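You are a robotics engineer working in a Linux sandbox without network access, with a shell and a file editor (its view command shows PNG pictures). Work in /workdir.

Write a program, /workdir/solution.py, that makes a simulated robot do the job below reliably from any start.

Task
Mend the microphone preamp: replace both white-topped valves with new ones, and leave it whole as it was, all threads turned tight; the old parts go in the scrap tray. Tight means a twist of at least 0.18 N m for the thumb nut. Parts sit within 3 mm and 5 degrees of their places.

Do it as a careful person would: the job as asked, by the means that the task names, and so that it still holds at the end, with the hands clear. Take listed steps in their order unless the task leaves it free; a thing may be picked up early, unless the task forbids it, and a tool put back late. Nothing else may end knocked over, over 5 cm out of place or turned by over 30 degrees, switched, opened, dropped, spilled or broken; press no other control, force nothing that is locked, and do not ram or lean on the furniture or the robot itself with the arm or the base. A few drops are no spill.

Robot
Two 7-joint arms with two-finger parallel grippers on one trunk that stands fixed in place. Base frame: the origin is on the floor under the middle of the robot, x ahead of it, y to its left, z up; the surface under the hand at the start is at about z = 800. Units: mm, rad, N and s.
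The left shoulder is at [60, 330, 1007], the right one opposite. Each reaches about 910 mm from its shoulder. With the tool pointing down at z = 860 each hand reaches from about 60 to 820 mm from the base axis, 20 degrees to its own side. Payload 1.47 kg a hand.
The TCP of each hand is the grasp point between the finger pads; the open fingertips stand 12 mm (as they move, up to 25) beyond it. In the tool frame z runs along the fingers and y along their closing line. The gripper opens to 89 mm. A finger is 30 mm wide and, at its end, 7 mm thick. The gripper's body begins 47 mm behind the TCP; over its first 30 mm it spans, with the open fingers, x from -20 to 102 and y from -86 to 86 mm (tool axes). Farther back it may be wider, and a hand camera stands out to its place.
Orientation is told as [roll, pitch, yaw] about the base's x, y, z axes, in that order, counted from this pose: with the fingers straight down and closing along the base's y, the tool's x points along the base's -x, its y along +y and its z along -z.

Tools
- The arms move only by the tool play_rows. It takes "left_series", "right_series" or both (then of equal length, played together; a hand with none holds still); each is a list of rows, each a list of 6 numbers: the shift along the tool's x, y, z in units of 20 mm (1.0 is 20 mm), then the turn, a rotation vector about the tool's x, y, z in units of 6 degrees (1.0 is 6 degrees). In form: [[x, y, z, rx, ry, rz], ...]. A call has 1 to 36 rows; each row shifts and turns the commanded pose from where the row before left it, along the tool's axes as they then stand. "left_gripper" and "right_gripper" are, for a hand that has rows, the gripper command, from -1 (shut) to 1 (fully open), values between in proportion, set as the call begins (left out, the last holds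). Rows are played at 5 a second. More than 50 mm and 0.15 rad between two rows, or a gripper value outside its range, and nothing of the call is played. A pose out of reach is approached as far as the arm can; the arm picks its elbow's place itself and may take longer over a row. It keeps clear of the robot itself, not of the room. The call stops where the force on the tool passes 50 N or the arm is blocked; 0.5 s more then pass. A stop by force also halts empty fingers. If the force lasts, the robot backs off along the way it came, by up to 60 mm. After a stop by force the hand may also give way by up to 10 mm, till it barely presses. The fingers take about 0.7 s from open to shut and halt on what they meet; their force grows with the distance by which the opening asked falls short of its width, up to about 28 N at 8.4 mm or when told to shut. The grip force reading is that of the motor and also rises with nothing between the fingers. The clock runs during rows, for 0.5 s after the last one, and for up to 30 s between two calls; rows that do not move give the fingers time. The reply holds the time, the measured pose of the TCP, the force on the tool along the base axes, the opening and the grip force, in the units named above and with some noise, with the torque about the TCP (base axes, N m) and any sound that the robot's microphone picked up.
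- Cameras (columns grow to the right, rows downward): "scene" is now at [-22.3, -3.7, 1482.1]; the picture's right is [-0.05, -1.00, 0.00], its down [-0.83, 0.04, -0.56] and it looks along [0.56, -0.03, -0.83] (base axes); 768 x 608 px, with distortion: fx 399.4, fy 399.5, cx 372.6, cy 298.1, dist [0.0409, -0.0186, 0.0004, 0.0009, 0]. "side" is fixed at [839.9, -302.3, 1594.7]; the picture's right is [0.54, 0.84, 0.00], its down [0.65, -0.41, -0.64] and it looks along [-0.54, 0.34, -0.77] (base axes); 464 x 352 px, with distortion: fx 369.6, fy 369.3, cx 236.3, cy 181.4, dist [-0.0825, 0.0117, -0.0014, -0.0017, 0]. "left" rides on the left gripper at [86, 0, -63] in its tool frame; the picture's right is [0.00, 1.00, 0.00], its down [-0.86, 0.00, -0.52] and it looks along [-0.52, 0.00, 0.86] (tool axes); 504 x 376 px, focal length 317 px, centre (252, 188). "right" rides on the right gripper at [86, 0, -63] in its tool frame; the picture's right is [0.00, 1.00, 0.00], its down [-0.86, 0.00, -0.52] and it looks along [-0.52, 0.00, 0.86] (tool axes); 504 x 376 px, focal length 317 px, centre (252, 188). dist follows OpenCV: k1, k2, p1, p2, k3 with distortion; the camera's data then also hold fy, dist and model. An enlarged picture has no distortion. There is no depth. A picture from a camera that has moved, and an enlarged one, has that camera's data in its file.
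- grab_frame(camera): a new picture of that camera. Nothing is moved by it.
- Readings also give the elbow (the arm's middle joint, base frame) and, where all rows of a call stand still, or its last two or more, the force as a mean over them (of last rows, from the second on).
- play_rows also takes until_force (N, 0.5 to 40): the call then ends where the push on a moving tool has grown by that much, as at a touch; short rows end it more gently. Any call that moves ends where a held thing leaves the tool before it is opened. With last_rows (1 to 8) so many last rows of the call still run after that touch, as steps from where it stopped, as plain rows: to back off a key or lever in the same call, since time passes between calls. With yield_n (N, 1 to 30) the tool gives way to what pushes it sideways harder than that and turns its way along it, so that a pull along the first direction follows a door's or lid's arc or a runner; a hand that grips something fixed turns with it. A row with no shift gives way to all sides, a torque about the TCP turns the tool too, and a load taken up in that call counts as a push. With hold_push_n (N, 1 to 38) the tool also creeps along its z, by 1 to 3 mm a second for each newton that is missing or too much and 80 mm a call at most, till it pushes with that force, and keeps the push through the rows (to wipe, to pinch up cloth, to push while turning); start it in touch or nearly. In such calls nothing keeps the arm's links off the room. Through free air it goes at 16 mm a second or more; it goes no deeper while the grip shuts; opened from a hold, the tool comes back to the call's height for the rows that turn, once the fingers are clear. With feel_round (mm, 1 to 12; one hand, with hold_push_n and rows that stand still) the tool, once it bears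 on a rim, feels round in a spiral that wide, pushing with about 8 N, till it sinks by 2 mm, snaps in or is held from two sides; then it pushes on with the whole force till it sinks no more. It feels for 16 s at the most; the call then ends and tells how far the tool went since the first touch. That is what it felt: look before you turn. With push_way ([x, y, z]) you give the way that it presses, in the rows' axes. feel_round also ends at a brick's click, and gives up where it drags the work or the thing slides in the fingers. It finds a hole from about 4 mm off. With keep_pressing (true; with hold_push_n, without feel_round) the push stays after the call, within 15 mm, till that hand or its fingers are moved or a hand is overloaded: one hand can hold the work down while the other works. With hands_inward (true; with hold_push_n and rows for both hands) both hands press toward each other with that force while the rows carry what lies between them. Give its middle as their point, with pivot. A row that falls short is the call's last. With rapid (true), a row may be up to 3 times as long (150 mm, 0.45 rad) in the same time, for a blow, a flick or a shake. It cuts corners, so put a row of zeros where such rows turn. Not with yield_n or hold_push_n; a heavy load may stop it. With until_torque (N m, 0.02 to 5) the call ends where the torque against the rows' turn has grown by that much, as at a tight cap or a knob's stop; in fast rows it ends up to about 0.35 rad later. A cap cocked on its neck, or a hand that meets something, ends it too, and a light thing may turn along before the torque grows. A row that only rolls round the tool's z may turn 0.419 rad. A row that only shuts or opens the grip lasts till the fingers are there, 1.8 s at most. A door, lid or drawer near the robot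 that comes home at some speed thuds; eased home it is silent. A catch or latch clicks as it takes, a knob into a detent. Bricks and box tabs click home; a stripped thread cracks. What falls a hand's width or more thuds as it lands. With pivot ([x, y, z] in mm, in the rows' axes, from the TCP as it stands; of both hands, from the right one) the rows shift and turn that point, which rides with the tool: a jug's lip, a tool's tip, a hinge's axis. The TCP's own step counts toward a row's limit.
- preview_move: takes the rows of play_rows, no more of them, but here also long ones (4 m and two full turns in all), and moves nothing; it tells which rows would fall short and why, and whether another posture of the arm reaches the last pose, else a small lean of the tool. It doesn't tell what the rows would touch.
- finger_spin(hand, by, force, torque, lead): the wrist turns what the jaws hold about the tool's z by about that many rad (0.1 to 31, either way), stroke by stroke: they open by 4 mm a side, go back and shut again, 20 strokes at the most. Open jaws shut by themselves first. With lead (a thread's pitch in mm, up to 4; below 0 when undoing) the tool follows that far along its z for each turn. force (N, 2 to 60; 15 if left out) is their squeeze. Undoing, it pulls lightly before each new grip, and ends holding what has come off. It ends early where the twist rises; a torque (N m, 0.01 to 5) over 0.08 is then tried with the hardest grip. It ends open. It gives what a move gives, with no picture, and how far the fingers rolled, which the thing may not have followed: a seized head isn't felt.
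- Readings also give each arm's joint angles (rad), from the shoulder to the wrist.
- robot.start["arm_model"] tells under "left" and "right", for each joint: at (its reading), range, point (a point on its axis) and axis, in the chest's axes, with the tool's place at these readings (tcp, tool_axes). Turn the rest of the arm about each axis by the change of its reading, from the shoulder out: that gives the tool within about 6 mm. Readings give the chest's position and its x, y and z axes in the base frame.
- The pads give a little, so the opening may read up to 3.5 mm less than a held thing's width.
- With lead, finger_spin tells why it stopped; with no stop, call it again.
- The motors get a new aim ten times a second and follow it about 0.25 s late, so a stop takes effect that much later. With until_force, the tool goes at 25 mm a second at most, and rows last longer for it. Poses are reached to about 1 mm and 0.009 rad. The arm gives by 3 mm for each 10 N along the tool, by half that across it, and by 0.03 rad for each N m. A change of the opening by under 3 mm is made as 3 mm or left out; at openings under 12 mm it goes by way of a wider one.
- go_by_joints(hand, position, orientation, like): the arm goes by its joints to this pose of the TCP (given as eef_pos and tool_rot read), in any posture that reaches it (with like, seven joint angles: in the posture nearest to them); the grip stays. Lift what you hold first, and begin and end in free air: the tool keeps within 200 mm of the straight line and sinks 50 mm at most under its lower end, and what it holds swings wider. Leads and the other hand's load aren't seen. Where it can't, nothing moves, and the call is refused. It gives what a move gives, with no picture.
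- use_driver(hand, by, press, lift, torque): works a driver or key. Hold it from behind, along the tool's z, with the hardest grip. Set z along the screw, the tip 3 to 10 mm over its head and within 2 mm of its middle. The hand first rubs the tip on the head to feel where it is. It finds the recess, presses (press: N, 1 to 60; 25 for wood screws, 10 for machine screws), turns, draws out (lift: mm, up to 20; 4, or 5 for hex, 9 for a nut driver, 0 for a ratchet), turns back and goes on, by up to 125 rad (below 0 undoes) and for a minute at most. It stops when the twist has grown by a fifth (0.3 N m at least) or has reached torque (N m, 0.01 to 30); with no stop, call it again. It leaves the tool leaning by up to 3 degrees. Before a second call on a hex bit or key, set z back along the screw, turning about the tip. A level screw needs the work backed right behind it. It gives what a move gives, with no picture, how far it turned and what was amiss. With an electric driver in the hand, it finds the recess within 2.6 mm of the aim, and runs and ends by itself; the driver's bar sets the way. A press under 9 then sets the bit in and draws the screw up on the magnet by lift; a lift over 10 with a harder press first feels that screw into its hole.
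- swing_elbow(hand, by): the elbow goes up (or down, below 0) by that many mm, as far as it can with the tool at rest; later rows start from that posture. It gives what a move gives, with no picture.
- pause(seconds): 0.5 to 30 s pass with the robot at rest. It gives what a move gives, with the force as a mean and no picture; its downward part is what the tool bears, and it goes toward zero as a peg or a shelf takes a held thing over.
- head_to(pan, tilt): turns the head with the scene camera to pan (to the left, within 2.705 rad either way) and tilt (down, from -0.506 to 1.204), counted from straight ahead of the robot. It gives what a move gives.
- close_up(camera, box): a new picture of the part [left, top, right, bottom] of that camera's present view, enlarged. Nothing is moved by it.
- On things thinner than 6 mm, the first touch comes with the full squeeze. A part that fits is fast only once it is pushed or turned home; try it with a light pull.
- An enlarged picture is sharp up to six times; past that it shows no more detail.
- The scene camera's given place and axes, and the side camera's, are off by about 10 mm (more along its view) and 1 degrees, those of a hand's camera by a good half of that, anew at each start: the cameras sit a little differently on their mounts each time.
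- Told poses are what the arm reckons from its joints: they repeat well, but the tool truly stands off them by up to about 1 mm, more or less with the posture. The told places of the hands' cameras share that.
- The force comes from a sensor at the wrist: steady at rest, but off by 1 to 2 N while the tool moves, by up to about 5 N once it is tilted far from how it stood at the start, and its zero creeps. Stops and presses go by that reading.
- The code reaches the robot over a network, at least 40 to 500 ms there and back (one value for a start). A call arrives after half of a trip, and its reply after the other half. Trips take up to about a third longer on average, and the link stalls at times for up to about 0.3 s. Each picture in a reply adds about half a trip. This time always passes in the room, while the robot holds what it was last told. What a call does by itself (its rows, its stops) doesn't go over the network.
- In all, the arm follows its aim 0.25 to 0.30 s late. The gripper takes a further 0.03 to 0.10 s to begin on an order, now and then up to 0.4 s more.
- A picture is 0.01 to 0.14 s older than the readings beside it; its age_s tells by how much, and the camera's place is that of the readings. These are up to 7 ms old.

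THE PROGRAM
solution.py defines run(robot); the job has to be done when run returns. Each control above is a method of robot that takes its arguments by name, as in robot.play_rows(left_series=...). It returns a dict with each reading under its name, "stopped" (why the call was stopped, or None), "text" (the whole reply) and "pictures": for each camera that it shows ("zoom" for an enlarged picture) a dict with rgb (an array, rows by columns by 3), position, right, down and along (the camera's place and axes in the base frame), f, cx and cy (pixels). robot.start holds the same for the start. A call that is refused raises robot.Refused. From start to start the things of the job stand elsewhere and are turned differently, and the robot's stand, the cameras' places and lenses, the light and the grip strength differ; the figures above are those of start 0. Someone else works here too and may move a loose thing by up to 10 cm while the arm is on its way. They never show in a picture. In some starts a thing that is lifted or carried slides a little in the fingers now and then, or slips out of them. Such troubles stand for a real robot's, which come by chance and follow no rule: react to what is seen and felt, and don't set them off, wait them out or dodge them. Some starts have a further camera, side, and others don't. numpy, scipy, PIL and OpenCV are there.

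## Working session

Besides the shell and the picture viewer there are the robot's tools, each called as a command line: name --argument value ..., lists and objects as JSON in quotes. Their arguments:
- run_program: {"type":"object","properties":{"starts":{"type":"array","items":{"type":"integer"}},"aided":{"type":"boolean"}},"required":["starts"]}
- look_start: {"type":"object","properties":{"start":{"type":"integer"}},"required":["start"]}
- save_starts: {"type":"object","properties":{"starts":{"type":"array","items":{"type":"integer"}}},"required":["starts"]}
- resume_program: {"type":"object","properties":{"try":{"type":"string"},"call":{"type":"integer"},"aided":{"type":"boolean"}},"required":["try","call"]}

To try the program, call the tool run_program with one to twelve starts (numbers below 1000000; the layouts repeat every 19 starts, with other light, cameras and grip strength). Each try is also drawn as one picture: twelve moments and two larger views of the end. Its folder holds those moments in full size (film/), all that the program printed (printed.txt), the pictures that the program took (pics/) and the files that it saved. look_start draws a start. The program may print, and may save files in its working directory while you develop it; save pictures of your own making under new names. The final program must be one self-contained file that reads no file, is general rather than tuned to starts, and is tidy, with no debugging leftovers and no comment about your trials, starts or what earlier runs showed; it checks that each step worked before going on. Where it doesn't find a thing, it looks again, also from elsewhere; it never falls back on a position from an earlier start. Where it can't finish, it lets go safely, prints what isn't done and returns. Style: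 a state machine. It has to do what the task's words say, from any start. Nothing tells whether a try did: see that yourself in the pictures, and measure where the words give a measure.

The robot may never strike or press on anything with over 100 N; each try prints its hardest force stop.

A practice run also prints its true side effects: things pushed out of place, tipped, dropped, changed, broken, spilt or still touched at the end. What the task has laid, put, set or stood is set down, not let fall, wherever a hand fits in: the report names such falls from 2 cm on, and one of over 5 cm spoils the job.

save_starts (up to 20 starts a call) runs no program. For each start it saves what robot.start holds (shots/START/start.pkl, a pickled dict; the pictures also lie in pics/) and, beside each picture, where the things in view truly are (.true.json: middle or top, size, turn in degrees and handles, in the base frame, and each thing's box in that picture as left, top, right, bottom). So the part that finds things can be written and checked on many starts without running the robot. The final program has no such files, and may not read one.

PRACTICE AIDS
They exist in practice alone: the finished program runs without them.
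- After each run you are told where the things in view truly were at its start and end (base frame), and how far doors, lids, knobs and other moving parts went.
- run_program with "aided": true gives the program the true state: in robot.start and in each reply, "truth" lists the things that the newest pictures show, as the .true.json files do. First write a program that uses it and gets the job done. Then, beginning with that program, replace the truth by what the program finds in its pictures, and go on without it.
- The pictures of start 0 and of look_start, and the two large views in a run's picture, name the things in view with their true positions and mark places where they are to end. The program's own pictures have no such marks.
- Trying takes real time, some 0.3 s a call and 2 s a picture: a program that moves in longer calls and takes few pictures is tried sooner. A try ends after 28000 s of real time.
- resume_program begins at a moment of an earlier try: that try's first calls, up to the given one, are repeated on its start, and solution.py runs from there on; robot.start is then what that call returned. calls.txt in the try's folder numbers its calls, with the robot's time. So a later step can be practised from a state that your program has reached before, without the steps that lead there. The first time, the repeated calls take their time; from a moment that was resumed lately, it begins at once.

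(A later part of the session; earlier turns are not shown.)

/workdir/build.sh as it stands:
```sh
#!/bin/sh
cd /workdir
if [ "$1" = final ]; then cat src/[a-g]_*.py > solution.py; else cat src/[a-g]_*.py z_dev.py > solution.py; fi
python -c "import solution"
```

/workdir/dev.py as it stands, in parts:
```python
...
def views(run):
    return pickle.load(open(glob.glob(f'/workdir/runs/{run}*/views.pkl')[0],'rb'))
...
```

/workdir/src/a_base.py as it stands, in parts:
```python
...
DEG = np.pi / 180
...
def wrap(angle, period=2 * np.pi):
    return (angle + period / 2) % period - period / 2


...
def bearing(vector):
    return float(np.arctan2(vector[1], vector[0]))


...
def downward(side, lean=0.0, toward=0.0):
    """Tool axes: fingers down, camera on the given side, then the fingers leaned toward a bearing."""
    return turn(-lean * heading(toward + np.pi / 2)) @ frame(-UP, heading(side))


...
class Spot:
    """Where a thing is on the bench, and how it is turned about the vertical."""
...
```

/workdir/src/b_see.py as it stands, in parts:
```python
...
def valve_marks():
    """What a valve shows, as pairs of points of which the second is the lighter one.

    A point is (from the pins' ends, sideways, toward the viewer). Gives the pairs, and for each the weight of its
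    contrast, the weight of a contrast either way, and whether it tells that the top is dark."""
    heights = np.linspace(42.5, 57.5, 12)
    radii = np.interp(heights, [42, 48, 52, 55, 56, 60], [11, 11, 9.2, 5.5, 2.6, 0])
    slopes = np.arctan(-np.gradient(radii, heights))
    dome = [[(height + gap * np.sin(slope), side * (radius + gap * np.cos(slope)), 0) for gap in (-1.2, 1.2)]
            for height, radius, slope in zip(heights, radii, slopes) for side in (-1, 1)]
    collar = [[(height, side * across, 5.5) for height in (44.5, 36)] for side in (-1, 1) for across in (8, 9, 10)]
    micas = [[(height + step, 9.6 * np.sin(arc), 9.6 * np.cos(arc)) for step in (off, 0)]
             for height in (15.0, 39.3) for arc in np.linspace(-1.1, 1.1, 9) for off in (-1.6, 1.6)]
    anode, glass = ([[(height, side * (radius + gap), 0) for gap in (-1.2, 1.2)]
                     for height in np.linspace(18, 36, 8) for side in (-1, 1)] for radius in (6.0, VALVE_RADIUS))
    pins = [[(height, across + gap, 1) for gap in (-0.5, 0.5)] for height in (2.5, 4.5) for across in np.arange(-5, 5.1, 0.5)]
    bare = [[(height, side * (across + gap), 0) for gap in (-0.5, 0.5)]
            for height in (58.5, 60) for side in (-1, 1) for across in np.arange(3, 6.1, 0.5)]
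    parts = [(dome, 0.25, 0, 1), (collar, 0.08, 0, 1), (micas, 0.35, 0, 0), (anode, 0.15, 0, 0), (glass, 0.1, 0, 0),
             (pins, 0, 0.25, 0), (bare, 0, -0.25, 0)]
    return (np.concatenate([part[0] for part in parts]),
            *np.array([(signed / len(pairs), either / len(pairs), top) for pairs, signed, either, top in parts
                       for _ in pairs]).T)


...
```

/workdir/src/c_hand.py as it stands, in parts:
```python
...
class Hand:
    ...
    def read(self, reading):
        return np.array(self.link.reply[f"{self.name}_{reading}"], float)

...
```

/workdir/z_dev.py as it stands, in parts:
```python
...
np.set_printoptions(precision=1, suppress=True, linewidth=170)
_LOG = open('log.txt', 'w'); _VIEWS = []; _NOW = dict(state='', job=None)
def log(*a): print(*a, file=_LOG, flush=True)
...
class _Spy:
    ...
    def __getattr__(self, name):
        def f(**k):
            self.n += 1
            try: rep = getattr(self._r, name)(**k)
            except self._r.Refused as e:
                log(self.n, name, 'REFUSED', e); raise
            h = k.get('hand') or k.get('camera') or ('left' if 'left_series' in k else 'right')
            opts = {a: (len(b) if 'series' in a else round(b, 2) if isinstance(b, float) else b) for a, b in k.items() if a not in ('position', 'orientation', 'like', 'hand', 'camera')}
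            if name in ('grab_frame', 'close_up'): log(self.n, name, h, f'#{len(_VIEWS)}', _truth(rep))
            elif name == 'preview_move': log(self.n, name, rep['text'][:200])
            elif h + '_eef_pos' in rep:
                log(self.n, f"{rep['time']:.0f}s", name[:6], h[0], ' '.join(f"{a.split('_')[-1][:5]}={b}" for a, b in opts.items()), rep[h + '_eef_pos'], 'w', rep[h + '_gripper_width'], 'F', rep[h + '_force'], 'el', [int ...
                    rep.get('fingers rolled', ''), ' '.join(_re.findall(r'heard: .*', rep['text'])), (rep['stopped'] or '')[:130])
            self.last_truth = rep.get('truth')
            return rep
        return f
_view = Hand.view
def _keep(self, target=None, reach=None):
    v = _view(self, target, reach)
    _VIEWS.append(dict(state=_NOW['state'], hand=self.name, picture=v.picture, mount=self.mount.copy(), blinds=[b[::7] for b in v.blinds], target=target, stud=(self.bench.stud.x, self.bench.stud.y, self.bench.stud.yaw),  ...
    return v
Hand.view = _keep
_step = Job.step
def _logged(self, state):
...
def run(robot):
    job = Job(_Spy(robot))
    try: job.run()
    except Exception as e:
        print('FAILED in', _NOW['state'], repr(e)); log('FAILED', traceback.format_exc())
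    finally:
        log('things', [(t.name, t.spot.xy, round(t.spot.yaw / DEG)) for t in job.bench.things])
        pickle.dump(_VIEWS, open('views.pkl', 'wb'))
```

```bash
cd /workdir && cat t2.py; echo ------; cat t3.py; echo -----; cat t4.py; echo ----; cat t.py; ls runs | tail -20
```

```text
from dev import *
ONLY=2;out=pickle.load(open('lying.pkl','rb')); R=[]
src=open('src/b_see.py').read(); i=src.index('def find_valve')
exec(src[i:].replace('def find_valve','def fv').replace('for flip in (0, np.pi)','for flip in (0,)'))
for k,(n,v,c,f) in enumerate(out[:ONLY]):
    y=f.yaw+(np.pi if k in(43,54,56) else 0)
    if k==56: y=-146*DEG
    a,qa=fv(v,Spot(c[0]+3,c[1]-2,y+0.1),8,20*DEG); b,qb=fv(v,Spot(c[0]+3,c[1]-2,y+np.pi+0.1),8,20*DEG)
    R.append((round(qa-qb,2),k,round(qa,2),round(np.linalg.norm(a.xy-c[:2]),1),round(wrap(a.yaw-y)/DEG)))
R=np.array(R); print(R[np.argsort(R[:,0])][:7].tolist()); print(R[np.argsort(R[:,2])][:5].tolist()); print(R[np.argsort(-R[:,3])][:5].tolist())
def parts(v,s):
    import dev
    S,E=VALVE_SIGNED,VALVE_EITHER; o=[]; L=valve_light(v,s.point(z=811),0.4)
    for a,b in zip([0,24,30,66,82,98,140],[24,30,66,82,98,140,999]):
        m=np.zeros(len(S)); m[a:b]=1; dev.VALVE_SIGNED,dev.VALVE_EITHER=S*m,E*m
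        o.append(valve_match(v,L,s.point(z=811)[None],heading(s.yaw)[None])[0]/abs(S*m+E*m).sum())
    dev.VALVE_SIGNED,dev.VALVE_EITHER=S,E; return np.array(o)
A=[];B=[];ONLY=99
for k,(n,v,c,f) in enumerate(out[:ONLY]):
    y=f.yaw+(np.pi if k in(43,54,56) else 0)
    if k==56: continue
    a,qa=fv(v,Spot(c[0],c[1],y),1.5,4*DEG); b,qb=fv(v,Spot(c[0],c[1],y+np.pi),6,4*DEG); A.append(parts(v,a)); B.append(parts(v,b))
    if k in(7,17,54): print(k,A[-1],B[-1],a.own(b.point()))
print(np.mean(A,0),np.mean(B,0),np.std(np.array(A)-B,0),sep='\n')
------
from dev import *
def lying_views():
    for n,d in surveys():
        m,xy=d['cal']['left']; vs=[t for t in d['truth'].values() if 'topped valve' in t['name'] and t.get('tilt',0)>45]
        for k,p in d['views']:
            if k[0] in 'vw': yield n[-2:]+k,View(p,m),np.array(vs[int(k[1])]['centre'],float)
    for f in sorted(glob.glob('runs/*/views.pkl')):
        for k,d in enumerate(pickle.load(open(f,'rb'))):
            if d['state'] in('survey','pick') and d['target'] is not None and d['truth']:
                c=[np.array(t['centre'],float) for t in d['truth'] if 'silver-topped' in t['name'] and 'centre' in t and t.get('tilt',0)>45 and np.linalg.norm(t['centre']-d['target'])<12]
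                if c: yield f[5:8]+f.split('/')[1][9:]+f'#{k}',V(d),c[0]
if __name__=='__main__':
    out=[]
    for n,v,c in lying_views():
        r=sorted([find_valve(v,Spot(c[0],c[1],y),2,15*DEG) for y in np.arange(0,180,30)*DEG],key=lambda a:-a[1])
        out.append((n,v,c,r[0][0]))
    pickle.dump(out,open('lying.pkl','wb'))
    g=Grid((-36,-16),(36,16),0.5)
    sheet([np.clip(v.sample(f.carry(g.points(811)))[::-1,::-1]*1.4,0,255) for n,v,c,f in out],19,labels=[i for i in range(len(out))]); print(len(out))
-----
from dev import *
out=pickle.load(open('lying.pkl','rb')); D=[];G=[]
h,a=np.meshgrid(np.arange(-8,62.4,0.5)-0.1,np.arange(-15,15.1,0.5),indexing='ij')
for k,(n,v,c,f) in enumerate(out):
    if k in(43,54,56): continue
    w=heading(f.yaw); m=f.point(z=811); s=unit(np.cross(w,v.origin-m))
    L=v.sample(m+(h[...,None]-30)*w+a[...,None]*s,valve_light(v,m,0.3)); L=L-np.median(L[:,[0,-1]])
    D.append((L+L[:,::-1])/2); g=abs(np.gradient(L,axis=1)); g=cv2.blur(np.tanh(g/0.1),(3,3)); G.append((g+g[:,::-1])/2)
ims=[]
for X in (np.array(D),np.array(G)):
    A=X-X[:,::-1]; t=A.mean(0)/(A.std(0)+0.03); ims+=[(X.mean(0)-X.mean(0).min())/np.ptp(X.mean(0)),np.dstack([t>0,0*t,t<0])*np.clip(abs(t)/3,0,1)[...,None]*255]
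    for _ in range(5):
        i=np.unravel_index(np.argmax(abs(t[:70,30:])),(70,31)); print((round(h[i[0],0],1),i[1]/2,round(t[i[0],30+i[1]],1)),end=' '); t[max(0,i[0]-4):i[0]+5,30+max(0,i[1]-4):35+i[1]]=0
    print()
sheet([cv2.resize(np.float32(i[::-1]),None,fx=3,fy=3) for i in ims],4)
----
from dev import *
import time
def blinds(v):
    A=np.stack([-(v['down']*0.8557+v['along']*0.5175),v['right'],-0.5175*v['down']+0.8557*v['along']],1); p=v['position']-A@CAMERA
    return [(finger_points(89,sd)[:-9,None]+corners(np.full(3,8.))-4*UP).reshape(-1,3)@A.T+p for sd in(-1,1)]
def benches():
  for n,d in surveys():
    m,xy=d['cal']['left']; T=list(d['truth'].values())
    V={k:View(p,m,blinds(p)) for k,p in d['views']}; S=[V[k] for k in V if k[0]=='s']
    b=Bench(); b.stud=Spot(*xy); b.stud.yaw=find_guard_turn(V['left6'],b.stud); b.read(S)
    yield n,b,T
if __name__=='__main__':
  ims=[];lab=[];t0=time.time();B=[]
  for n,b,T in benches():
    B.append((n,b))
    tr=lambda nm:[t for t in T if t['name']==nm and 'size' in t and t['size']][0]
    def err(nm,t): return [np.r_[x.spot.xy-t['centre'][:2],wrap(x.spot.yaw-t['yaw']*DEG,np.pi)/DEG].round(1).tolist() for x in b.all(nm)]
    vs=[t for t in T if 'topped valve' in t['name'] and t.get('tilt',0)>45]
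    print(n[-2:],'tray',err('tray',tr('scrap tray')),'holder',err('holder',tr('valve holder')),[(round(float(x.match),2),round(min(np.linalg.norm(x.spot.xy-t['centre'][:2]) for t in vs))) for x in b.all('valve')],round(time.time()-t0)); t0=time.time()
    im=np.dstack([b.bare*150+(b.from_clutter==0)*100,b.bare*150,b.bare*150]).astype(float)
    for th in b.things+b.preamp(): im[th.level_distance(b.grid.points(0))==0]=(0,90,255)
    ims.append(im[::-1,::-1]); lab.append(n[-2:])
  sheet(ims,6,labels=lab,scale=0.75); pickle.dump(B,open('benches.pkl','wb'))
011_start21
011_start22
011_start23
011_start24
011_start26
012_start24
013_start24
014_start28
014_start30
014_start33
014_start35
014_start36
014_start37
015_start23
015_start26
016_start19
016_start22
016_start23
016_start28
017_start28
```

```bash
cd /workdir && python - <<'E'
import re
s=open('src/b_see.py').read()
a=s.index("    pins = [[(height, across + gap, 1)"); b=s.index("    return (np.concatenate([part[0]")
s=s[:a]+'''    plain = [[(height, side * (across + gap), 0) for gap in (-0.8, 0.8)] for side in (-1, 1)
             for height, across in ((0, 8), (0, 10), (2, 9), (3, 10.5), (4.5, 9), (-3.6, 2), (-3.6, 4), (-6, 1))]
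    ends = [[(54.3 - height, side * across, 0), (height, side * across, 0)] for side in (-1, 1)
            for height, across in ((-3, 1), (-3, 2), (-1, 4), (-1, 5.5), (8, 9), (11, 9.5))]
    parts = [(dome, 0.28, 0, 1), (collar, 0.12, 0, 1), (ends, 0.1, 0, 1), (micas, 0.35, 0, 0), (anode, 0.15, 0, 0),
             (glass, 0.1, 0, 0), (plain, 0, -0.15, 0)]
'''+s[b:]
open('src/b_see.py','w').write(s)
E
cat > t2.py <<'E'
from dev import *
out=pickle.load(open('lying.pkl','rb')); R=[]
src=open('src/b_see.py').read(); i=src.index('def find_valve')
exec(src[i:].replace('def find_valve','def fv').replace('for flip in (0, np.pi)','for flip in (0,)'))
for k,(n,v,c,f) in enumerate(out):
    y=f.yaw+(np.pi if k in(43,54,56) else 0)
    if k==56: y=-146*DEG
    a,qa=fv(v,Spot(c[0]+3,c[1]-2,y+0.1),8,20*DEG); b,qb=fv(v,Spot(c[0]+3,c[1]-2,y+np.pi+0.1),8,20*DEG)
    R.append((round(qa-qb,2),k,round(qa,2),round(np.linalg.norm(a.xy-c[:2]),1),round(wrap(a.yaw-y)/DEG)))
R=np.array(R); print(R[np.argsort(R[:,0])][:7].tolist()); print(R[np.argsort(R[:,2])][:7].tolist()); print(R[np.argsort(-R[:,3])][:5].tolist()); print(np.median(R,0))
E
time python t2.py
```

```text
[[0.12, 37.0, 0.54, 1.5, 0.0], [0.15, 60.0, 0.61, 0.5, 1.0], [0.16, 33.0, 0.64, 0.6, 0.0], [0.18, 36.0, 0.57, 1.8, 0.0], [0.18, 56.0, 0.45, 1.6, 2.0], [0.19, 40.0, 0.66, 1.1, 0.0], [0.2, 59.0, 0.64, 1.1, 0.0]]
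[[0.18, 56.0, 0.45, 1.6, 2.0], [0.12, 37.0, 0.54, 1.5, 0.0], [0.18, 36.0, 0.57, 1.8, 0.0], [0.2, 41.0, 0.61, 1.4, 0.0], [0.15, 60.0, 0.61, 0.5, 1.0], [0.22, 35.0, 0.62, 2.3, -1.0], [0.31, 29.0, 0.64, 0.6, -1.0]]
[[0.36, 23.0, 0.76, 2.6, 0.0], [0.22, 35.0, 0.62, 2.3, -1.0], [0.31, 5.0, 0.72, 2.1, 0.0], [0.42, 6.0, 0.89, 2.0, 0.0], [0.38, 34.0, 0.72, 2.0, 0.0]]
[ 0.36 30.    0.76  1.2   0.  ]
real	0m10.450s
user	0m8.735s
sys	0m1.759s
```

```bash
cd /workdir && python - <<'E'
import pickle
s=pickle.load(open('shots/19/start.pkl','rb'))
import json,glob
v=pickle.load(open('runs/017_start28/views.pkl','rb'))
for t in v[-1]['truth']: print({k:t[k] for k in t if k not in('box',)})
E
cat runs/017_start28/printed.txt | head -30; ls runs/017_start28
```

```text
calls.txt
film
film.png
grip.pkl
pics
printed.txt
solution.pyTraceback (most recent call last):
  File "<stdin>", line 4, in <module>
FileNotFoundError: [Errno 2] No such file or directory: 'runs/017_start28/views.pkl'
```

```bash
cd /workdir && python - <<'E'
import pickle
v=pickle.load(open('runs/016_start28/views.pkl','rb'))
for t in v[-1]['truth']: print({k:t[k] for k in t if k not in('box',)})
print([ (k,d['state'],d['hand'][0]) for k,d in enumerate(v)])
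E
cat runs/016_start28/printed.txt | head -30
```

```text
{'name': 'microphone preamp', 'centre': [515.0, -69.0, 869.0], 'size': [230.0, 141.0, 138.0], 'yaw': -180.0, 'tilt': 0, 'foot_top_z': [800.0, 938.0]}
{'name': 'valve guard', 'centre': [515.0, -43.0, 889.0], 'size': [185.0, 51.0, 75.0], 'yaw': -180.0, 'tilt': 0, 'foot_top_z': [852.0, 927.0]}
{'name': 'silver-topped valve', 'centre': [488.0, -44.0, 884.0], 'size': [22.0, 22.0, 60.0], 'yaw': 136.0, 'tilt': 1, 'foot_top_z': [854.0, 914.0]}
{'name': 'silver-topped valve', 'centre': [584.0, -44.0, 884.0], 'size': [22.0, 22.0, 60.0], 'yaw': 163.0, 'tilt': 0, 'foot_top_z': [854.0, 914.0]}
{'name': 'thumb nut', 'centre': [552.0, 65.0, 807.0], 'size': [27.0, 27.0, 15.0], 'yaw': 71.0, 'tilt': 0, 'foot_top_z': [800.0, 815.0]}
{'name': 'white-topped valve', 'centre': [485.0, 69.0, 814.0], 'size': [22.0, 22.0, 60.0], 'yaw': 179.0, 'tilt': 90, 'foot_top_z': [803.0, 825.0]}
{'name': 'white-topped valve', 'centre': [426.0, 77.0, 814.0], 'size': [22.0, 22.0, 60.0], 'yaw': -179.0, 'tilt': 90, 'foot_top_z': [801.0, 827.0]}
{'name': 'scrap tray', 'top': [455.0, 70.0, 803.0], 'size': [115.0, 70.0], 'yaw': 180.0}
{'name': 'valve holder', 'centre': [633.0, 73.0, 808.0], 'size': [100.0, 45.0, 16.0], 'yaw': -170.0, 'tilt': 0, 'foot_top_z': [800.0, 816.0]}
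{'name': 'scrap tray', 'centre': [455.0, 70.0, 815.0], 'size': [125.0, 80.0, 30.0], 'yaw': 180.0, 'tilt': 0, 'foot_top_z': [800.0, 830.0]}
{'name': 'circuit board', 'centre': [610.0, -220.0, 850.0], 'size': [120.0, 80.0, 16.0], 'yaw': 180.0, 'tilt': 0, 'foot_top_z': [842.0, 858.0]}
{'name': 'circuit board holder', 'centre': [610.0, -220.0, 823.0], 'size': [160.0, 100.0, 47.0], 'yaw': 180.0, 'tilt': 0, 'foot_top_z': [800.0, 847.0]}
{'name': 'soldering iron cord', 'centre': [397.0, -270.0, 809.0], 'corners': [[439.0, -156.0, 817.0], [384.0, -154.0, 802.0], [425.0, -462.0, 815.0], [425.0, -462.0, 815.0]], 'top_z': 845.0}
{'name': 'soldering iron', 'centre': [452.0, -302.0, 841.0], 'size': [183.0, 18.0, 18.0], 'yaw': -90.0, 'tilt': 15, 'foot_top_z': [830.0, 852.0]}
{'name': 'soldering iron rest', 'centre': [450.0, -300.0, 825.0], 'size': [170.0, 60.0, 50.0], 'yaw': -90.0, 'tilt': 0, 'foot_top_z': [800.0, 850.0]}
{'name': 'tip temperature knob', 'centre': [452.0, -451.0, 846.0], 'handles': [[452.0, -445.0, 846.0]], 'moves': 'turns', 'axis': [0.0, -1.0, 0.0], 'pivot': [452.0, -460.0, 846.0], 'now': 0.0, 'shut_open': [0.0, 270.0]}
[(0, 'calibrate', 'r'), (1, 'calibrate', 'r'), (2, 'calibrate', 'r'), (3, 'calibrate', 'r'), (4, 'calibrate', 'r'), (5, 'calibrate', 'r'), (6, 'calibrate', 'r'), (7, 'calibrate', 'r'), (8, 'calibrate', 'l'), (9, 'calibrate', 'l'), (10, 'calibrate', 'l'), (11, 'calibrate', 'l'), (12, 'calibrate', 'l'), (13, 'calibrate', 'l'), (14, 'calibrate', 'l'), (15, 'calibrate', 'l'), (16, 'survey', 'l'), (17, 'survey', 'l'), (18, 'survey', 'l'), (19, 'survey', 'l'), (20, 'survey', 'l'), (21, 'survey', 'l'), (22, 'survey', 'l'), (23, 'unscrew', 'l'), (24, 'lift_guard', 'l'), (25, 'inspect', 'l'), (26, 'pull', 'l'), (27, 'scrap', 'l'), (28, 'scrap', 'l'), (29, 'pull',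 'l'), (30, 'scrap', 'l'), (31, 'scrap', 'l'), (32, 'pick', 'l'), (33, 'hand_over', 'r'), (34, 'insert', 'r'), (35, 'insert', 'r'), (36, 'pick', 'l'), (37, 'hand_over', 'r'), (38, 'insert', 'r'), (39, 'insert', 'r'), (40, 'fetch_guard', 'l'), (41, 'fetch_guard', 'l'), (42, 'fit_guard', 'l'), (43, 'fetch_nut', 'l')]
```

```bash
cd /workdir && python - <<'E'
s=open('z_dev.py').read()
s=s.replace('''            self.last_truth = rep.get('truth')
''','''            self.last_truth = rep.get('truth')
            job = _NOW['job']
            if SPY_HELD and name == 'play_rows' and job and self.start.get('truth'):
                hand = getattr(job, h)
                if hand.load is not None:
                    T = [t for t in self._r.grab_frame(camera=h).get('truth', []) if 'centre' in t and hand.load.name.split()[-1].replace('valve', 'topped') in t['name']]
                    p = np.array(rep[h + '_eef_pos']); A = Rotation.from_euler("xyz", rep[h + '_tool_rot']).as_matrix() @ downward(np.pi)
                    if T:
                        t = min(T, key=lambda t: np.linalg.norm(t['centre'] - p)); log('   HELD', hand.load.name, (t['centre'] - p) @ A, 'tilt', t['tilt'], 'lean', round(np.arccos(min(1, -A[2, 2])) / DEG), 'yaw', round(wrap(t['yaw'] * DEG - bearing(A[:, 1]) + np.pi / 2) / DEG), 'c', t['centre'])
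''')
s=s.replace("_LOG = open","SPY_HELD = True\n_LOG = open")
s=s.replace("    job = Job(_Spy(robot))\n","    job = _NOW['job'] = Job(_Spy(robot))\n")
open('z_dev.py','w').write(s)
E
./build.sh
```

```text
(no output)
```

run_program --starts '[39,41,43,44,45,46,48,49,50,51]' --aided true

```text
start 39: the program ran to its end; ended at 564 s after 251 calls; force stops 0; side effects: none; picture: runs/018_start39/film.png
truly, at the start (base frame, mm): microphone preamp middle [515.0, -119.0, 869.0], turned 180.0 degrees; valve guard middle [515.0, -94.0, 889.0], turned 180.0 degrees; silver-topped valve middle [670.0, -5.0, 811.0], turned -92.0 degrees; silver-topped valve middle [542.0, -94.0, 884.0], turned 180.0 degrees; silver-topped valve middle [567.0, -21.0, 811.0], turned -19.0 degrees; thumb nut middle [515.0, -94.0, 934.0], turned 180.0 degrees; scrap tray top [455.0, 20.0, 803.0], turned 180.0 degrees; soldering iron middle [452.0, -352.0, 841.0], turned -90.0 degrees; soldering iron cord middle [397.0, -320.0, 809.0]; soldering iron rest middle [450.0, -350.0, 825.0], turned -90.0 degrees; scrap tray middle [455.0, 20.0, 815.0], turned 180.0 degrees; circuit board middle [610.0, -270.0, 850.0], turned 180.0 degrees
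truly, at the end (base frame, mm): microphone preamp middle [515.0, -119.0, 869.0], turned 180.0 degrees; valve guard middle [743.0, -123.0, 837.0], turned -150.0 degrees; silver-topped valve middle [488.0, -94.0, 884.0], turned 164.0 degrees; silver-topped valve middle [542.0, -94.0, 884.0], turned 180.0 degrees; silver-topped valve middle [567.0, -21.0, 811.0], turned -19.0 degrees; silver-topped valve middle [446.0, -94.0, 884.0], turned 180.0 degrees; thumb nut middle [559.0, 70.0, 807.0], turned 137.0 degrees; white-topped valve middle [486.0, 24.0, 814.0], turned 0.0 degrees; white-topped valve middle [407.0, 13.0, 814.0], turned 0.0 degrees; scrap tray top [455.0, 20.0, 803.0], turned -180.0 degrees; scrap tray middle [455.0, 20.0, 815.0], turned -180.0 degrees; valve holder middle [600.0, 20.0, 808.0], turned 180.0 degrees; circuit board middle [610.0, -270.0, 850.0], turned 180.0 degrees; circuit board holder middle [610.0, -270.0, 823.0], turned 180.0 degrees; soldering iron middle [452.0, -352.0, 841.0], turned -90.0 degrees; soldering iron cord middle [397.0, -320.0, 809.0]
truly, parts that move: lead tester test button slides from 0 (shut) to 3 (open) mm: -0 at the start, -0 to -0 on the way, -0 at the end; tip temperature knob turns from 0 (shut) to 270 (open) degrees: 0 at the start, 0 to 0 on the way, 0 at the end; soldering station power switch turns from 0 (shut) to 48 (open) degrees: -0 at the start, -0 to -0 on the way, -0 at the end
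FAILED in pick Trouble('no hand gets at a new valve')

start 41: the program ran to its end; ended at 640 s after 254 calls; force stops 0; side effects: preamp valve2 is still touched; picture: runs/018_start41/film.png
truly, at the start (base frame, mm): microphone preamp middle [490.0, -66.0, 869.0], turned -174.0 degrees; valve guard middle [488.0, -42.0, 889.0], turned -174.0 degrees; silver-topped valve middle [331.0, -32.0, 811.0], turned 83.0 degrees; silver-topped valve middle [514.0, -39.0, 884.0], turned -174.0 degrees; silver-topped valve middle [282.0, -88.0, 811.0], turned 51.0 degrees; silver-topped valve middle [419.0, -50.0, 884.0], turned -174.0 degrees; thumb nut middle [488.0, -42.0, 934.0], turned -174.0 degrees; white-topped valve middle [556.0, -34.0, 884.0], turned -174.0 degrees; white-topped valve middle [461.0, -45.0, 884.0], turned -174.0 degrees; scrap tray top [355.0, 70.0, 803.0], turned 180.0 degrees; scrap tray middle [355.0, 70.0, 815.0], turned 180.0 degrees; valve holder middle [500.0, 70.0, 808.0], turned 180.0 degrees; soldering iron middle [352.0, -302.0, 841.0], turned -90.0 degrees; soldering iron cord middle [297.0, -270.0, 809.0]; circuit board middle [510.0, -220.0, 850.0], turned 180.0 degrees; soldering iron rest middle [350.0, -300.0, 825.0], turned -90.0 degrees
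truly, at the end (base frame, mm): microphone preamp middle [490.0, -66.0, 869.0], turned -173.0 degrees; valve guard middle [662.0, 33.0, 837.0], turned 165.0 degrees; silver-topped valve middle [331.0, -32.0, 811.0], turned 83.0 degrees; silver-topped valve middle [514.0, -39.0, 884.0], turned -173.0 degrees; silver-topped valve middle [459.0, -48.0, 891.0], turned -158.0 degrees; silver-topped valve middle [419.0, -50.0, 884.0], turned -173.0 degrees; thumb nut middle [488.0, 121.0, 807.0], turned -143.0 degrees; white-topped valve middle [386.0, 63.0, 814.0], turned -180.0 degrees; white-topped valve middle [317.0, 77.0, 814.0], turned 0.0 degrees; scrap tray top [355.0, 70.0, 803.0], turned 180.0 degrees; valve holder middle [500.0, 70.0, 808.0], turned 180.0 degrees; scrap tray middle [355.0, 70.0, 815.0], turned 180.0 degrees; circuit board middle [510.0, -220.0, 850.0], turned 180.0 degrees; circuit board holder middle [510.0, -220.0, 823.0], turned 180.0 degrees; soldering iron middle [352.0, -302.0, 841.0], turned -90.0 degrees; soldering iron rest middle [350.0, -300.0, 825.0], turned -90.0 degrees
truly, parts that move: lead tester test button slides from 0 (shut) to 3 (open) mm: -0 at the start, -0 to -0 on the way, -0 at the end; tip temperature knob turns from 0 (shut) to 270 (open) degrees: 0 at the start, 0 to 0 on the way, 0 at the end; soldering station power switch turns from 0 (shut) to 48 (open) degrees: -0 at the start, -0 to -0 on the way, -0 at the end
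FAILED in insert Trouble('the pins did not find the socket')

start 43: the program ran to its end; ended at 575 s after 251 calls; force stops 0; side effects: preamp valve0 is still touched; picture: runs/018_start43/film.png
truly, at the start (base frame, mm): microphone preamp middle [373.0, 36.0, 869.0], turned 178.0 degrees; valve guard middle [374.0, 61.0, 889.0], turned 178.0 degrees; silver-topped valve middle [432.0, 214.0, 811.0], turned -36.0 degrees; silver-topped valve middle [401.0, 60.0, 884.0], turned 178.0 degrees; silver-topped valve middle [542.0, 150.0, 811.0], turned -111.0 degrees; silver-topped valve middle [305.0, 64.0, 884.0], turned 178.0 degrees; thumb nut middle [374.0, 61.0, 934.0], turned 178.0 degrees; white-topped valve middle [443.0, 58.0, 884.0], turned 178.0 degrees; white-topped valve middle [347.0, 62.0, 884.0], turned 178.0 degrees; scrap tray top [305.0, 170.0, 803.0], turned 180.0 degrees; scrap tray middle [305.0, 170.0, 815.0], turned 180.0 degrees; valve holder middle [446.0, 164.0, 808.0], turned 170.0 degrees; circuit board middle [460.0, -120.0, 850.0], turned 180.0 degrees; soldering iron middle [302.0, -202.0, 841.0], turned -90.0 degrees; circuit board holder middle [460.0, -120.0, 823.0], turned 180.0 degrees; solder wire reel middle [490.0, -218.0, 831.0], turned -90.0 degrees
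truly, at the end (base frame, mm): microphone preamp middle [373.0, 36.0, 869.0], turned 178.0 degrees; valve guard middle [607.0, 24.0, 837.0], turned -165.0 degrees; silver-topped valve middle [520.0, 81.0, 919.0], turned 90.0 degrees; silver-topped valve middle [401.0, 60.0, 884.0], turned 178.0 degrees; silver-topped valve middle [347.0, 62.0, 884.0], turned 175.0 degrees; silver-topped valve middle [305.0, 64.0, 884.0], turned 178.0 degrees; thumb nut middle [617.0, 121.0, 807.0], turned -66.0 degrees; white-topped valve middle [279.0, 177.0, 814.0], turned 159.0 degrees; white-topped valve middle [338.0, 165.0, 814.0], turned -161.0 degrees; scrap tray top [305.0, 170.0, 803.0], turned 180.0 degrees; valve holder middle [446.0, 164.0, 808.0], turned 170.0 degrees; circuit board middle [460.0, -120.0, 850.0], turned 180.0 degrees; circuit board holder middle [460.0, -120.0, 823.0], turned 180.0 degrees; lead tester test button middle [660.0, -90.0, 856.0], slid to -0.0 (shut 0.0, open 3.0); scrap tray middle [305.0, 170.0, 815.0], turned 180.0 degrees; lead tester middle [660.0, -95.0, 826.0], turned 180.0 degrees
truly, parts that move: lead tester test button slides from 0 (shut) to 3 (open) mm: -0 at the start, -0 to -0 on the way, -0 at the end; tip temperature knob turns from 0 (shut) to 270 (open) degrees: 0 at the start, 0 to 0 on the way, 0 at the end; soldering station power switch turns from 0 (shut) to 48 (open) degrees: -0 at the start, -0 to -0 on the way, -0 at the end
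FAILED in hand_over Trouble('the right hand was stopped: stopped in row 25 (right hand): the arm was blocked (forearm on something outside); the commanded pose is now the measured one')

start 44: the program ran to its end; ended at 501 s after 196 calls; force stops 0; side effects: none; picture: runs/018_start44/film.png
truly, at the start (base frame, mm): microphone preamp middle [415.0, -169.0, 869.0], turned -180.0 degrees; valve guard middle [415.0, -144.0, 889.0], turned -180.0 degrees; silver-topped valve middle [460.0, 28.0, 811.0], turned 40.0 degrees; silver-topped valve middle [686.0, -158.0, 810.0], turned -18.0 degrees; thumb nut middle [415.0, -144.0, 934.0], turned -180.0 degrees; scrap tray top [355.0, -30.0, 803.0], turned 180.0 degrees; scrap tray middle [355.0, -30.0, 815.0], turned 180.0 degrees; soldering iron middle [352.0, -402.0, 841.0], turned -90.0 degrees; soldering iron cord middle [297.0, -370.0, 809.0]; circuit board middle [510.0, -320.0, 850.0], turned -180.0 degrees; soldering iron rest middle [350.0, -400.0, 825.0], turned -90.0 degrees; circuit board holder middle [510.0, -320.0, 823.0], turned -180.0 degrees
truly, at the end (base frame, mm): microphone preamp middle [415.0, -168.0, 869.0], turned -180.0 degrees; valve guard middle [617.0, -35.0, 837.0], turned -150.0 degrees; silver-topped valve middle [388.0, -144.0, 884.0], turned -180.0 degrees; silver-topped valve middle [442.0, -144.0, 884.0], turned -180.0 degrees; silver-topped valve middle [686.0, -158.0, 810.0], turned -18.0 degrees; silver-topped valve middle [346.0, -144.0, 884.0], turned -180.0 degrees; thumb nut middle [471.0, -36.0, 807.0], turned -116.0 degrees; white-topped valve middle [384.0, -33.0, 814.0], turned 0.0 degrees; white-topped valve middle [323.0,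 -34.0, 814.0], turned -22.0 degrees; scrap tray top [355.0, -30.0, 803.0], turned 180.0 degrees; valve holder middle [615.0, -141.0, 808.0], turned 174.0 degrees; lead tester test button middle [710.0, -290.0, 856.0], slid to -0.0 (shut 0.0, open 3.0); lead tester middle [710.0, -295.0, 826.0], turned -180.0 degrees; circuit board middle [510.0, -320.0, 850.0], turned -180.0 degrees; circuit board holder middle [510.0, -320.0, 823.0], turned -180.0 degrees; solder wire reel middle [540.0, -418.0, 831.0], turned -90.0 degrees
truly, parts that move: lead tester test button slides from 0 (shut) to 3 (open) mm: -0 at the start, -0 to -0 on the way, -0 at the end; tip temperature knob turns from 0 (shut) to 270 (open) degrees: 0 at the start, 0 to 0 on the way, 0 at the end; soldering station power switch turns from 0 (shut) to 48 (open) degrees: -0 at the start, -0 to -0 on the way, -0 at the end
FAILED in pick Trouble('the right hand fell short of its aim')

start 45: the program ran to its end; ended at 717 s after 333 calls; force stops 0; side effects: none; picture: runs/018_start45/film.png
truly, at the start (base frame, mm): microphone preamp middle [515.0, -119.0, 869.0], turned 180.0 degrees; valve guard middle [515.0, -94.0, 889.0], turned 180.0 degrees; silver-topped valve middle [665.0, -92.0, 811.0], turned -100.0 degrees; silver-topped valve middle [542.0, -94.0, 884.0], turned 180.0 degrees; silver-topped valve middle [689.0, 60.0, 811.0], turned 28.0 degrees; thumb nut middle [515.0, -94.0, 934.0], turned 180.0 degrees; scrap tray top [455.0, 20.0, 803.0], turned 180.0 degrees; soldering iron middle [452.0, -352.0, 841.0], turned -90.0 degrees; soldering iron cord middle [397.0, -320.0, 809.0]; soldering iron rest middle [450.0, -350.0, 825.0], turned -90.0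 degrees; scrap tray middle [455.0, 20.0, 815.0], turned 180.0 degrees; circuit board middle [610.0, -270.0, 850.0], turned 180.0 degrees; circuit board holder middle [610.0, -270.0, 823.0], turned 180.0 degrees; valve holder middle [600.0, 20.0, 808.0], turned 180.0 degrees; tip temperature knob middle [452.0, -501.0, 846.0], turned to 0.0 degrees (shut 0.0, open 270.0)
truly, at the end (base frame, mm): microphone preamp middle [515.0, -119.0, 869.0], turned 180.0 degrees; valve guard middle [864.0, -113.0, 837.0], turned -180.0 degrees; silver-topped valve middle [488.0, -94.0, 884.0], turned -166.0 degrees; silver-topped valve middle [542.0, -94.0, 884.0], turned 180.0 degrees; silver-topped valve middle [584.0, -94.0, 884.0], turned -165.0 degrees; silver-topped valve middle [446.0, -94.0, 884.0], turned 180.0 degrees; thumb nut middle [560.0, 69.0, 807.0], turned 138.0 degrees; white-topped valve middle [478.0, 26.0, 814.0], turned 1.0 degrees; white-topped valve middle [427.0, 13.0, 814.0], turned 1.0 degrees; scrap tray top [455.0, 20.0, 803.0], turned 180.0 degrees; lead tester test button middle [810.0, -240.0, 856.0], slid to -0.0 (shut 0.0, open 3.0); lead tester middle [810.0, -245.0, 826.0], turned 180.0 degrees; red lead first plug middle [941.0, -215.0, 807.0], turned -180.0 degrees; red lead second plug middle [979.0, -215.0, 807.0], turned -7.0 degrees; circuit board middle [610.0, -270.0, 850.0], turned 180.0 degrees; red lead middle [960.0, -340.0, 804.0]
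truly, parts that move: tip temperature knob turns from 0 (shut) to 270 (open) degrees: 0 at the start, 0 to 0 on the way, 0 at the end; lead tester test button slides from 0 (shut) to 3 (open) mm: -0 at the start, -0 to -0 on the way, -0 at the end; soldering station power switch turns from 0 (shut) to 48 (open) degrees: -0 at the start, -0 to -0 on the way, -0 at the end
FAILED in fetch_guard Trouble('the right hand fell short of its aim')

start 46: the program ran to its end; ended at 455 s after 147 calls; force stops 0; side effects: none; picture: runs/018_start46/film.png
truly, at the start (base frame, mm): microphone preamp middle [445.0, -62.0, 869.0], turned 177.0 degrees; valve guard middle [446.0, -38.0, 889.0], turned 177.0 degrees; silver-topped valve middle [560.0, 118.0, 811.0], turned -23.0 degrees; silver-topped valve middle [648.0, 90.0, 811.0], turned -51.0 degrees; thumb nut middle [446.0, -38.0, 934.0], turned 177.0 degrees; scrap tray top [405.0, 70.0, 803.0], turned 180.0 degrees; soldering iron middle [402.0, -302.0, 841.0], turned -90.0 degrees; soldering iron cord middle [347.0, -270.0, 809.0]; soldering iron rest middle [400.0, -300.0, 825.0], turned -90.0 degrees; circuit board middle [560.0, -220.0, 850.0], turned 180.0 degrees; scrap tray middle [405.0, 70.0, 815.0], turned 180.0 degrees; circuit board holder middle [560.0, -220.0, 823.0], turned 180.0 degrees; valve holder middle [550.0, 70.0, 808.0], turned 180.0 degrees; tip temperature knob middle [402.0, -451.0, 846.0], turned to 0.0 degrees (shut 0.0, open 270.0)
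truly, at the end (base frame, mm): microphone preamp middle [445.0, -62.0, 869.0], turned 177.0 degrees; valve guard middle [665.0, -56.0, 837.0], turned 180.0 degrees; silver-topped valve middle [560.0, 118.0, 811.0], turned -23.0 degrees; silver-topped valve middle [473.0, -39.0, 884.0], turned 177.0 degrees; silver-topped valve middle [658.0, 21.0, 811.0], turned 150.0 degrees; silver-topped valve middle [377.0, -35.0, 884.0], turned 177.0 degrees; thumb nut middle [456.0, -217.0, 807.0], turned -129.0 degrees; white-topped valve middle [433.0, 73.0, 814.0], turned -20.0 degrees; white-topped valve middle [374.0, 75.0, 814.0], turned 160.0 degrees; scrap tray top [405.0, 70.0, 803.0], turned 180.0 degrees; valve holder middle [550.0, 70.0, 808.0], turned 180.0 degrees; scrap tray middle [405.0, 70.0, 815.0], turned 180.0 degrees; lead tester test button middle [760.0, -190.0, 856.0], slid to -0.0 (shut 0.0, open 3.0); lead tester middle [760.0, -195.0, 826.0], turned 180.0 degrees; soldering iron middle [402.0, -302.0, 841.0], turned -90.0 degrees; soldering iron cord middle [347.0, -270.0, 809.0]
truly, parts that move: tip temperature knob turns from 0 (shut) to 270 (open) degrees: 0 at the start, 0 to 0 on the way, 0 at the end; lead tester test button slides from 0 (shut) to 3 (open) mm: -0 at the start, -0 to -0 on the way, -0 at the end; soldering station power switch turns from 0 (shut) to 48 (open) degrees: -0 at the start, -0 to -0 on the way, -0 at the end
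FAILED in pick Trouble('the new valve is not where it was')

start 48: the program ran to its end; ended at 656 s after 300 calls; force stops 0; side effects: none; picture: runs/018_start48/film.png
truly, at the start (base frame, mm): microphone preamp middle [497.0, -117.0, 869.0], turned -177.0 degrees; valve guard middle [496.0, -93.0, 889.0], turned -177.0 degrees; silver-topped valve middle [305.0, -82.0, 811.0], turned 73.0 degrees; silver-topped valve middle [523.0, -92.0, 884.0], turned -177.0 degrees; silver-topped valve middle [458.0, 75.0, 811.0], turned 156.0 degrees; silver-topped valve middle [427.0, -96.0, 884.0], turned -177.0 degrees; thumb nut middle [496.0, -93.0, 934.0], turned -177.0 degrees; white-topped valve middle [565.0, -90.0, 884.0], turned -177.0 degrees; white-topped valve middle [469.0, -94.0, 884.0], turned -177.0 degrees; scrap tray top [355.0, 20.0, 803.0], turned 180.0 degrees; soldering iron middle [352.0, -352.0, 841.0], turned -90.0 degrees; scrap tray middle [355.0, 20.0, 815.0], turned 180.0 degrees; soldering iron cord middle [297.0, -320.0, 809.0]; circuit board middle [510.0, -270.0, 850.0], turned 180.0 degrees; soldering iron rest middle [350.0, -350.0, 825.0], turned -90.0 degrees; valve holder middle [500.0, 20.0, 808.0], turned 180.0 degrees
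truly, at the end (base frame, mm): microphone preamp middle [497.0, -117.0, 869.0], turned -177.0 degrees; valve guard middle [497.0, -93.0, 889.0], turned -178.0 degrees; silver-topped valve middle [469.0, -94.0, 884.0], turned -178.0 degrees; silver-topped valve middle [523.0, -92.0, 884.0], turned -177.0 degrees; silver-topped valve middle [565.0, -90.0, 884.0], turned 165.0 degrees; thumb nut middle [359.0, -227.0, 807.0], turned 102.0 degrees; white-topped valve middle [384.0, 19.0, 814.0], turned 0.0 degrees; white-topped valve middle [324.0, 16.0, 814.0], turned 0.0 degrees; scrap tray top [355.0, 20.0, 803.0], turned -180.0 degrees; soldering iron middle [352.0, -328.0, 838.0], turned -88.0 degrees; soldering iron cord middle [292.0, -315.0, 813.0]; soldering iron rest middle [350.0, -352.0, 825.0], turned -90.0 degrees; circuit board middle [510.0, -270.0, 850.0], turned 180.0 degrees; circuit board holder middle [510.0, -270.0, 823.0], turned 180.0 degrees; solder wire reel middle [540.0, -368.0, 831.0], turned -90.0 degrees; solder reel stand middle [565.0, -368.0, 833.0], turned -90.0 degrees
truly, parts that move: tip temperature knob turns from 0 (shut) to 270 (open) degrees: 0 at the start, 0 to 0 on the way, 0 at the end; lead tester test button slides from 0 (shut) to 3 (open) mm: -0 at the start, -0 to -0 on the way, -0 at the end; soldering station power switch turns from 0 (shut) to 48 (open) degrees: -0 at the start, -0 to -0 on the way, -0 at the end
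FAILED in fetch_nut Trouble('the nut is not where it was')

start 49: the program ran to its end; ended at 472 s after 143 calls; force stops 0; side effects: preamp dead0 is still touched; picture: runs/018_start49/film.png
truly, at the start (base frame, mm): microphone preamp middle [532.0, -10.0, 869.0], turned 180.0 degrees; valve guard middle [532.0, 14.0, 889.0], turned 180.0 degrees; silver-topped valve middle [701.0, 174.0, 811.0], turned 117.0 degrees; silver-topped valve middle [559.0, 14.0, 884.0], turned 180.0 degrees; silver-topped valve middle [703.0, 95.0, 811.0], turned -99.0 degrees; silver-topped valve middle [463.0, 15.0, 884.0], turned 180.0 degrees; thumb nut middle [532.0, 14.0, 934.0], turned 180.0 degrees; white-topped valve middle [601.0, 14.0, 884.0], turned 180.0 degrees; white-topped valve middle [505.0, 14.0, 884.0], turned 180.0 degrees; scrap tray top [451.0, 131.0, 803.0], turned -14.0 degrees; scrap tray middle [451.0, 131.0, 815.0], turned -14.0 degrees; soldering iron middle [452.0, -252.0, 841.0], turned -90.0 degrees; soldering iron cord middle [397.0, -220.0, 809.0]; soldering iron rest middle [450.0, -250.0, 825.0], turned -90.0 degrees; valve holder middle [600.0, 120.0, 808.0], turned -180.0 degrees; circuit board middle [610.0, -170.0, 850.0], turned -180.0 degrees
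truly, at the end (base frame, mm): microphone preamp middle [532.0, -10.0, 869.0], turned 180.0 degrees; valve guard middle [764.0, -18.0, 837.0], turned -150.0 degrees; silver-topped valve middle [701.0, 174.0, 811.0], turned 117.0 degrees; silver-topped valve middle [559.0, 14.0, 884.0], turned 180.0 degrees; silver-topped valve middle [703.0, 95.0, 811.0], turned -99.0 degrees; silver-topped valve middle [463.0, 15.0, 884.0], turned 180.0 degrees; thumb nut middle [560.0, 171.0, 807.0], turned -80.0 degrees; white-topped valve middle [425.0, 156.0, 856.0], turned -104.0 degrees; white-topped valve middle [479.0, 123.0, 814.0], turned -16.0 degrees; scrap tray top [451.0, 132.0, 803.0], turned -15.0 degrees; scrap tray middle [451.0, 132.0, 815.0], turned -15.0 degrees; valve holder middle [600.0, 120.0, 808.0], turned -180.0 degrees; soldering iron cord middle [397.0, -220.0, 809.0]; soldering iron middle [452.0, -252.0, 841.0], turned -90.0 degrees; soldering iron rest middle [450.0, -250.0, 825.0], turned -90.0 degrees; tip temperature knob middle [452.0, -401.0, 846.0], turned to 0.0 degrees (shut 0.0, open 270.0)
truly, parts that move: lead tester test button slides from 0 (shut) to 3 (open) mm: -0 at the start, -0 to -0 on the way, -0 at the end; tip temperature knob turns from 0 (shut) to 270 (open) degrees: 0 at the start, 0 to 0 on the way, 0 at the end; soldering station power switch turns from 0 (shut) to 48 (open) degrees: -0 at the start, -0 to -0 on the way, -0 at the end
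FAILED in scrap Trouble('the old valve found no firm stand')

start 50: the program ran to its end; ended at 507 s after 154 calls; force stops 0; side effects: none; picture: runs/018_start50/film.png
truly, at the start (base frame, mm): microphone preamp middle [415.0, -19.0, 869.0], turned 180.0 degrees; valve guard middle [415.0, 6.0, 889.0], turned 180.0 degrees; silver-topped valve middle [592.0, 26.0, 811.0], turned -91.0 degrees; silver-topped valve middle [590.0, 93.0, 811.0], turned 32.0 degrees; thumb nut middle [415.0, 6.0, 934.0], turned 180.0 degrees; white-topped valve middle [388.0, 6.0, 884.0], turned 180.0 degrees; scrap tray top [355.0, 120.0, 803.0], turned 180.0 degrees; scrap tray middle [355.0, 120.0, 815.0], turned 180.0 degrees; valve holder middle [500.0, 120.0, 808.0], turned 180.0 degrees; soldering iron middle [352.0, -252.0, 841.0], turned -90.0 degrees; circuit board middle [510.0, -170.0, 850.0], turned 180.0 degrees; soldering iron rest middle [350.0, -250.0, 825.0], turned -90.0 degrees; soldering iron cord middle [297.0, -220.0, 809.0]; circuit board holder middle [510.0, -170.0, 823.0], turned 180.0 degrees
truly, at the end (base frame, mm): microphone preamp middle [415.0, -19.0, 869.0], turned 180.0 degrees; valve guard middle [736.0, 23.0, 837.0], turned -105.0 degrees; silver-topped valve middle [607.0, -59.0, 811.0], turned 1.0 degrees; silver-topped valve middle [442.0, 6.0, 884.0], turned 180.0 degrees; silver-topped valve middle [590.0, 93.0, 811.0], turned 32.0 degrees; silver-topped valve middle [346.0, 6.0, 884.0], turned 180.0 degrees; thumb nut middle [463.0, 171.0, 807.0], turned -37.0 degrees; white-topped valve middle [386.0, 118.0, 814.0], turned 0.0 degrees; white-topped valve middle [341.0, 122.0, 814.0], turned 160.0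 degrees; scrap tray top [355.0, 120.0, 803.0], turned -180.0 degrees; valve holder middle [500.0, 120.0, 808.0], turned 180.0 degrees; lead tester test button middle [710.0, -140.0, 856.0], slid to -0.0 (shut 0.0, open 3.0); lead tester middle [710.0, -145.0, 826.0], turned 180.0 degrees; circuit board middle [510.0, -170.0, 850.0], turned 180.0 degrees; circuit board holder middle [510.0, -170.0, 823.0], turned 180.0 degrees; scrap tray middle [355.0, 120.0, 815.0], turned -180.0 degrees
truly, parts that move: lead tester test button slides from 0 (shut) to 3 (open) mm: -0 at the start, -0 to -0 on the way, -0 at the end; tip temperature knob turns from 0 (shut) to 270 (open) degrees: 0 at the start, 0 to 0 on the way, 0 at the end; soldering station power switch turns from 0 (shut) to 48 (open) degrees: -0 at the start, -0 to -0 on the way, -0 at the end
FAILED in pick Trouble('the fingers missed the valve')

start 51: the program ran to its end; ended at 978 s after 352 calls; force stops 0; side effects: none; picture: runs/018_start51/film.png
truly, at the start (base frame, mm): microphone preamp middle [515.0, -69.0, 869.0], turned 180.0 degrees; valve guard middle [515.0, -44.0, 889.0], turned 180.0 degrees; silver-topped valve middle [698.0, 93.0, 811.0], turned 106.0 degrees; silver-topped valve middle [542.0, -44.0, 884.0], turned 180.0 degrees; silver-topped valve middle [620.0, 132.0, 811.0], turned 141.0 degrees; silver-topped valve middle [446.0, -44.0, 884.0], turned 180.0 degrees; thumb nut middle [515.0, -44.0, 934.0], turned 180.0 degrees; white-topped valve middle [584.0, -44.0, 884.0], turned 180.0 degrees; white-topped valve middle [488.0, -44.0, 884.0], turned 180.0 degrees; scrap tray top [455.0, 70.0, 803.0], turned 180.0 degrees; soldering iron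 middle [452.0, -302.0, 841.0], turned -90.0 degrees; soldering iron cord middle [397.0, -270.0, 809.0]; soldering iron rest middle [450.0, -300.0, 825.0], turned -90.0 degrees; scrap tray middle [455.0, 70.0, 815.0], turned 180.0 degrees; circuit board middle [610.0, -220.0, 850.0], turned 180.0 degrees
truly, at the end (base frame, mm): microphone preamp middle [515.0, -68.0, 869.0], turned 180.0 degrees; valve guard middle [516.0, -44.0, 889.0], turned 180.0 degrees; silver-topped valve middle [488.0, -44.0, 884.0], turned 180.0 degrees; silver-topped valve middle [542.0, -44.0, 884.0], turned 180.0 degrees; silver-topped valve middle [584.0, -44.0, 884.0], turned 158.0 degrees; silver-topped valve middle [446.0, -44.0, 884.0], turned 180.0 degrees; thumb nut middle [515.0, -44.0, 934.0], turned -100.0 degrees; white-topped valve middle [486.0, 68.0, 814.0], turned -179.0 degrees; white-topped valve middle [428.0, 77.0, 814.0], turned 159.0 degrees; scrap tray top [455.0, 70.0, 803.0], turned 180.0 degrees; soldering iron cord middle [397.0, -270.0, 809.0]; soldering iron middle [452.0, -302.0, 841.0], turned -90.0 degrees; soldering iron rest middle [450.0, -300.0, 825.0], turned -90.0 degrees; tip temperature knob middle [452.0, -451.0, 846.0], turned to 0.0 degrees (shut 0.0, open 270.0); soldering station power switch middle [520.0, -449.0, 841.0], turned to -0.0 degrees (shut 0.0, open 48.0); soldering station middle [480.0, -530.0, 857.0], turned 180.0 degrees
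truly, parts that move: lead tester test button slides from 0 (shut) to 3 (open) mm: -0 at the start, -0 to -0 on the way, -0 at the end; tip temperature knob turns from 0 (shut) to 270 (open) degrees: 0 at the start, 0 to 0 on the way, 0 at the end; soldering station power switch turns from 0 (shut) to 48 (open) degrees: -0 at the start, -0 to -0 on the way, -0 at the end
```

```bash
cd /workdir && cat > held.py <<'E'
import sys,glob,re,numpy as np
for f in sorted(glob.glob(f'runs/{sys.argv[1]}*/log.txt')):
    prev=None;st='';last='';out=[]
    for l in open(f):
        if l.startswith('====='): st=l.split()[1]
        elif 'HELD' in l:
            m=re.search(r'HELD (.*) \[(.*?)\] tilt (\S+) lean (\S+) yaw (\S+) c (.*)',l); p=np.array(m[2].split(),float); h=last.split()[3]
            if prev and prev[0]==(m[1],h) and 1.6<np.linalg.norm(p-prev[1])<40 and prev[2]>int(last.split()[0])-6: out.append(f"  {last.split()[0]} {st} {m[1]} {h} {prev[1]} -> {p} tilt {m[3]} lean {m[4]} yaw {m[5]}")
            prev=((m[1],h),p,int(last.split()[0]))
        elif l[0].isdigit(): last=l
    print(f[5:-8]); print('\n'.join(out))
E
python held.py 018
```

```text
018_start39

018_start41
  157 insert valve r [ 0.5 -0.1 23.8] -> [ 0.6 -0.2 25.8] tilt 0 lean 0 yaw 15
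018_start43

018_start44

018_start45
  60 stow_nut nut l [-1.1 -0.5 22.1] -> [ 0.7 -1.1 22. ] tilt 1 lean 0 yaw 45
  95 scrap old valve l [-0.2  1.2 24. ] -> [ 0.1 -1.  24.2] tilt 30 lean 30 yaw 0
  190 hand_over valve l [21.   0.7 16.8] -> [20.9 -0.9 16.8] tilt 45 lean 45 yaw 2
018_start46

018_start48

018_start49

018_start50

018_start51
  130 hand_over valve l [19.2  0.1 17.1] -> [21.3 -0.8 15.9] tilt 44 lean 45 yaw 1
  175 hand_over valve l [-18.3   1.4  29.6] -> [-20.    2.   29.1] tilt 50 lean 50 yaw 148
```

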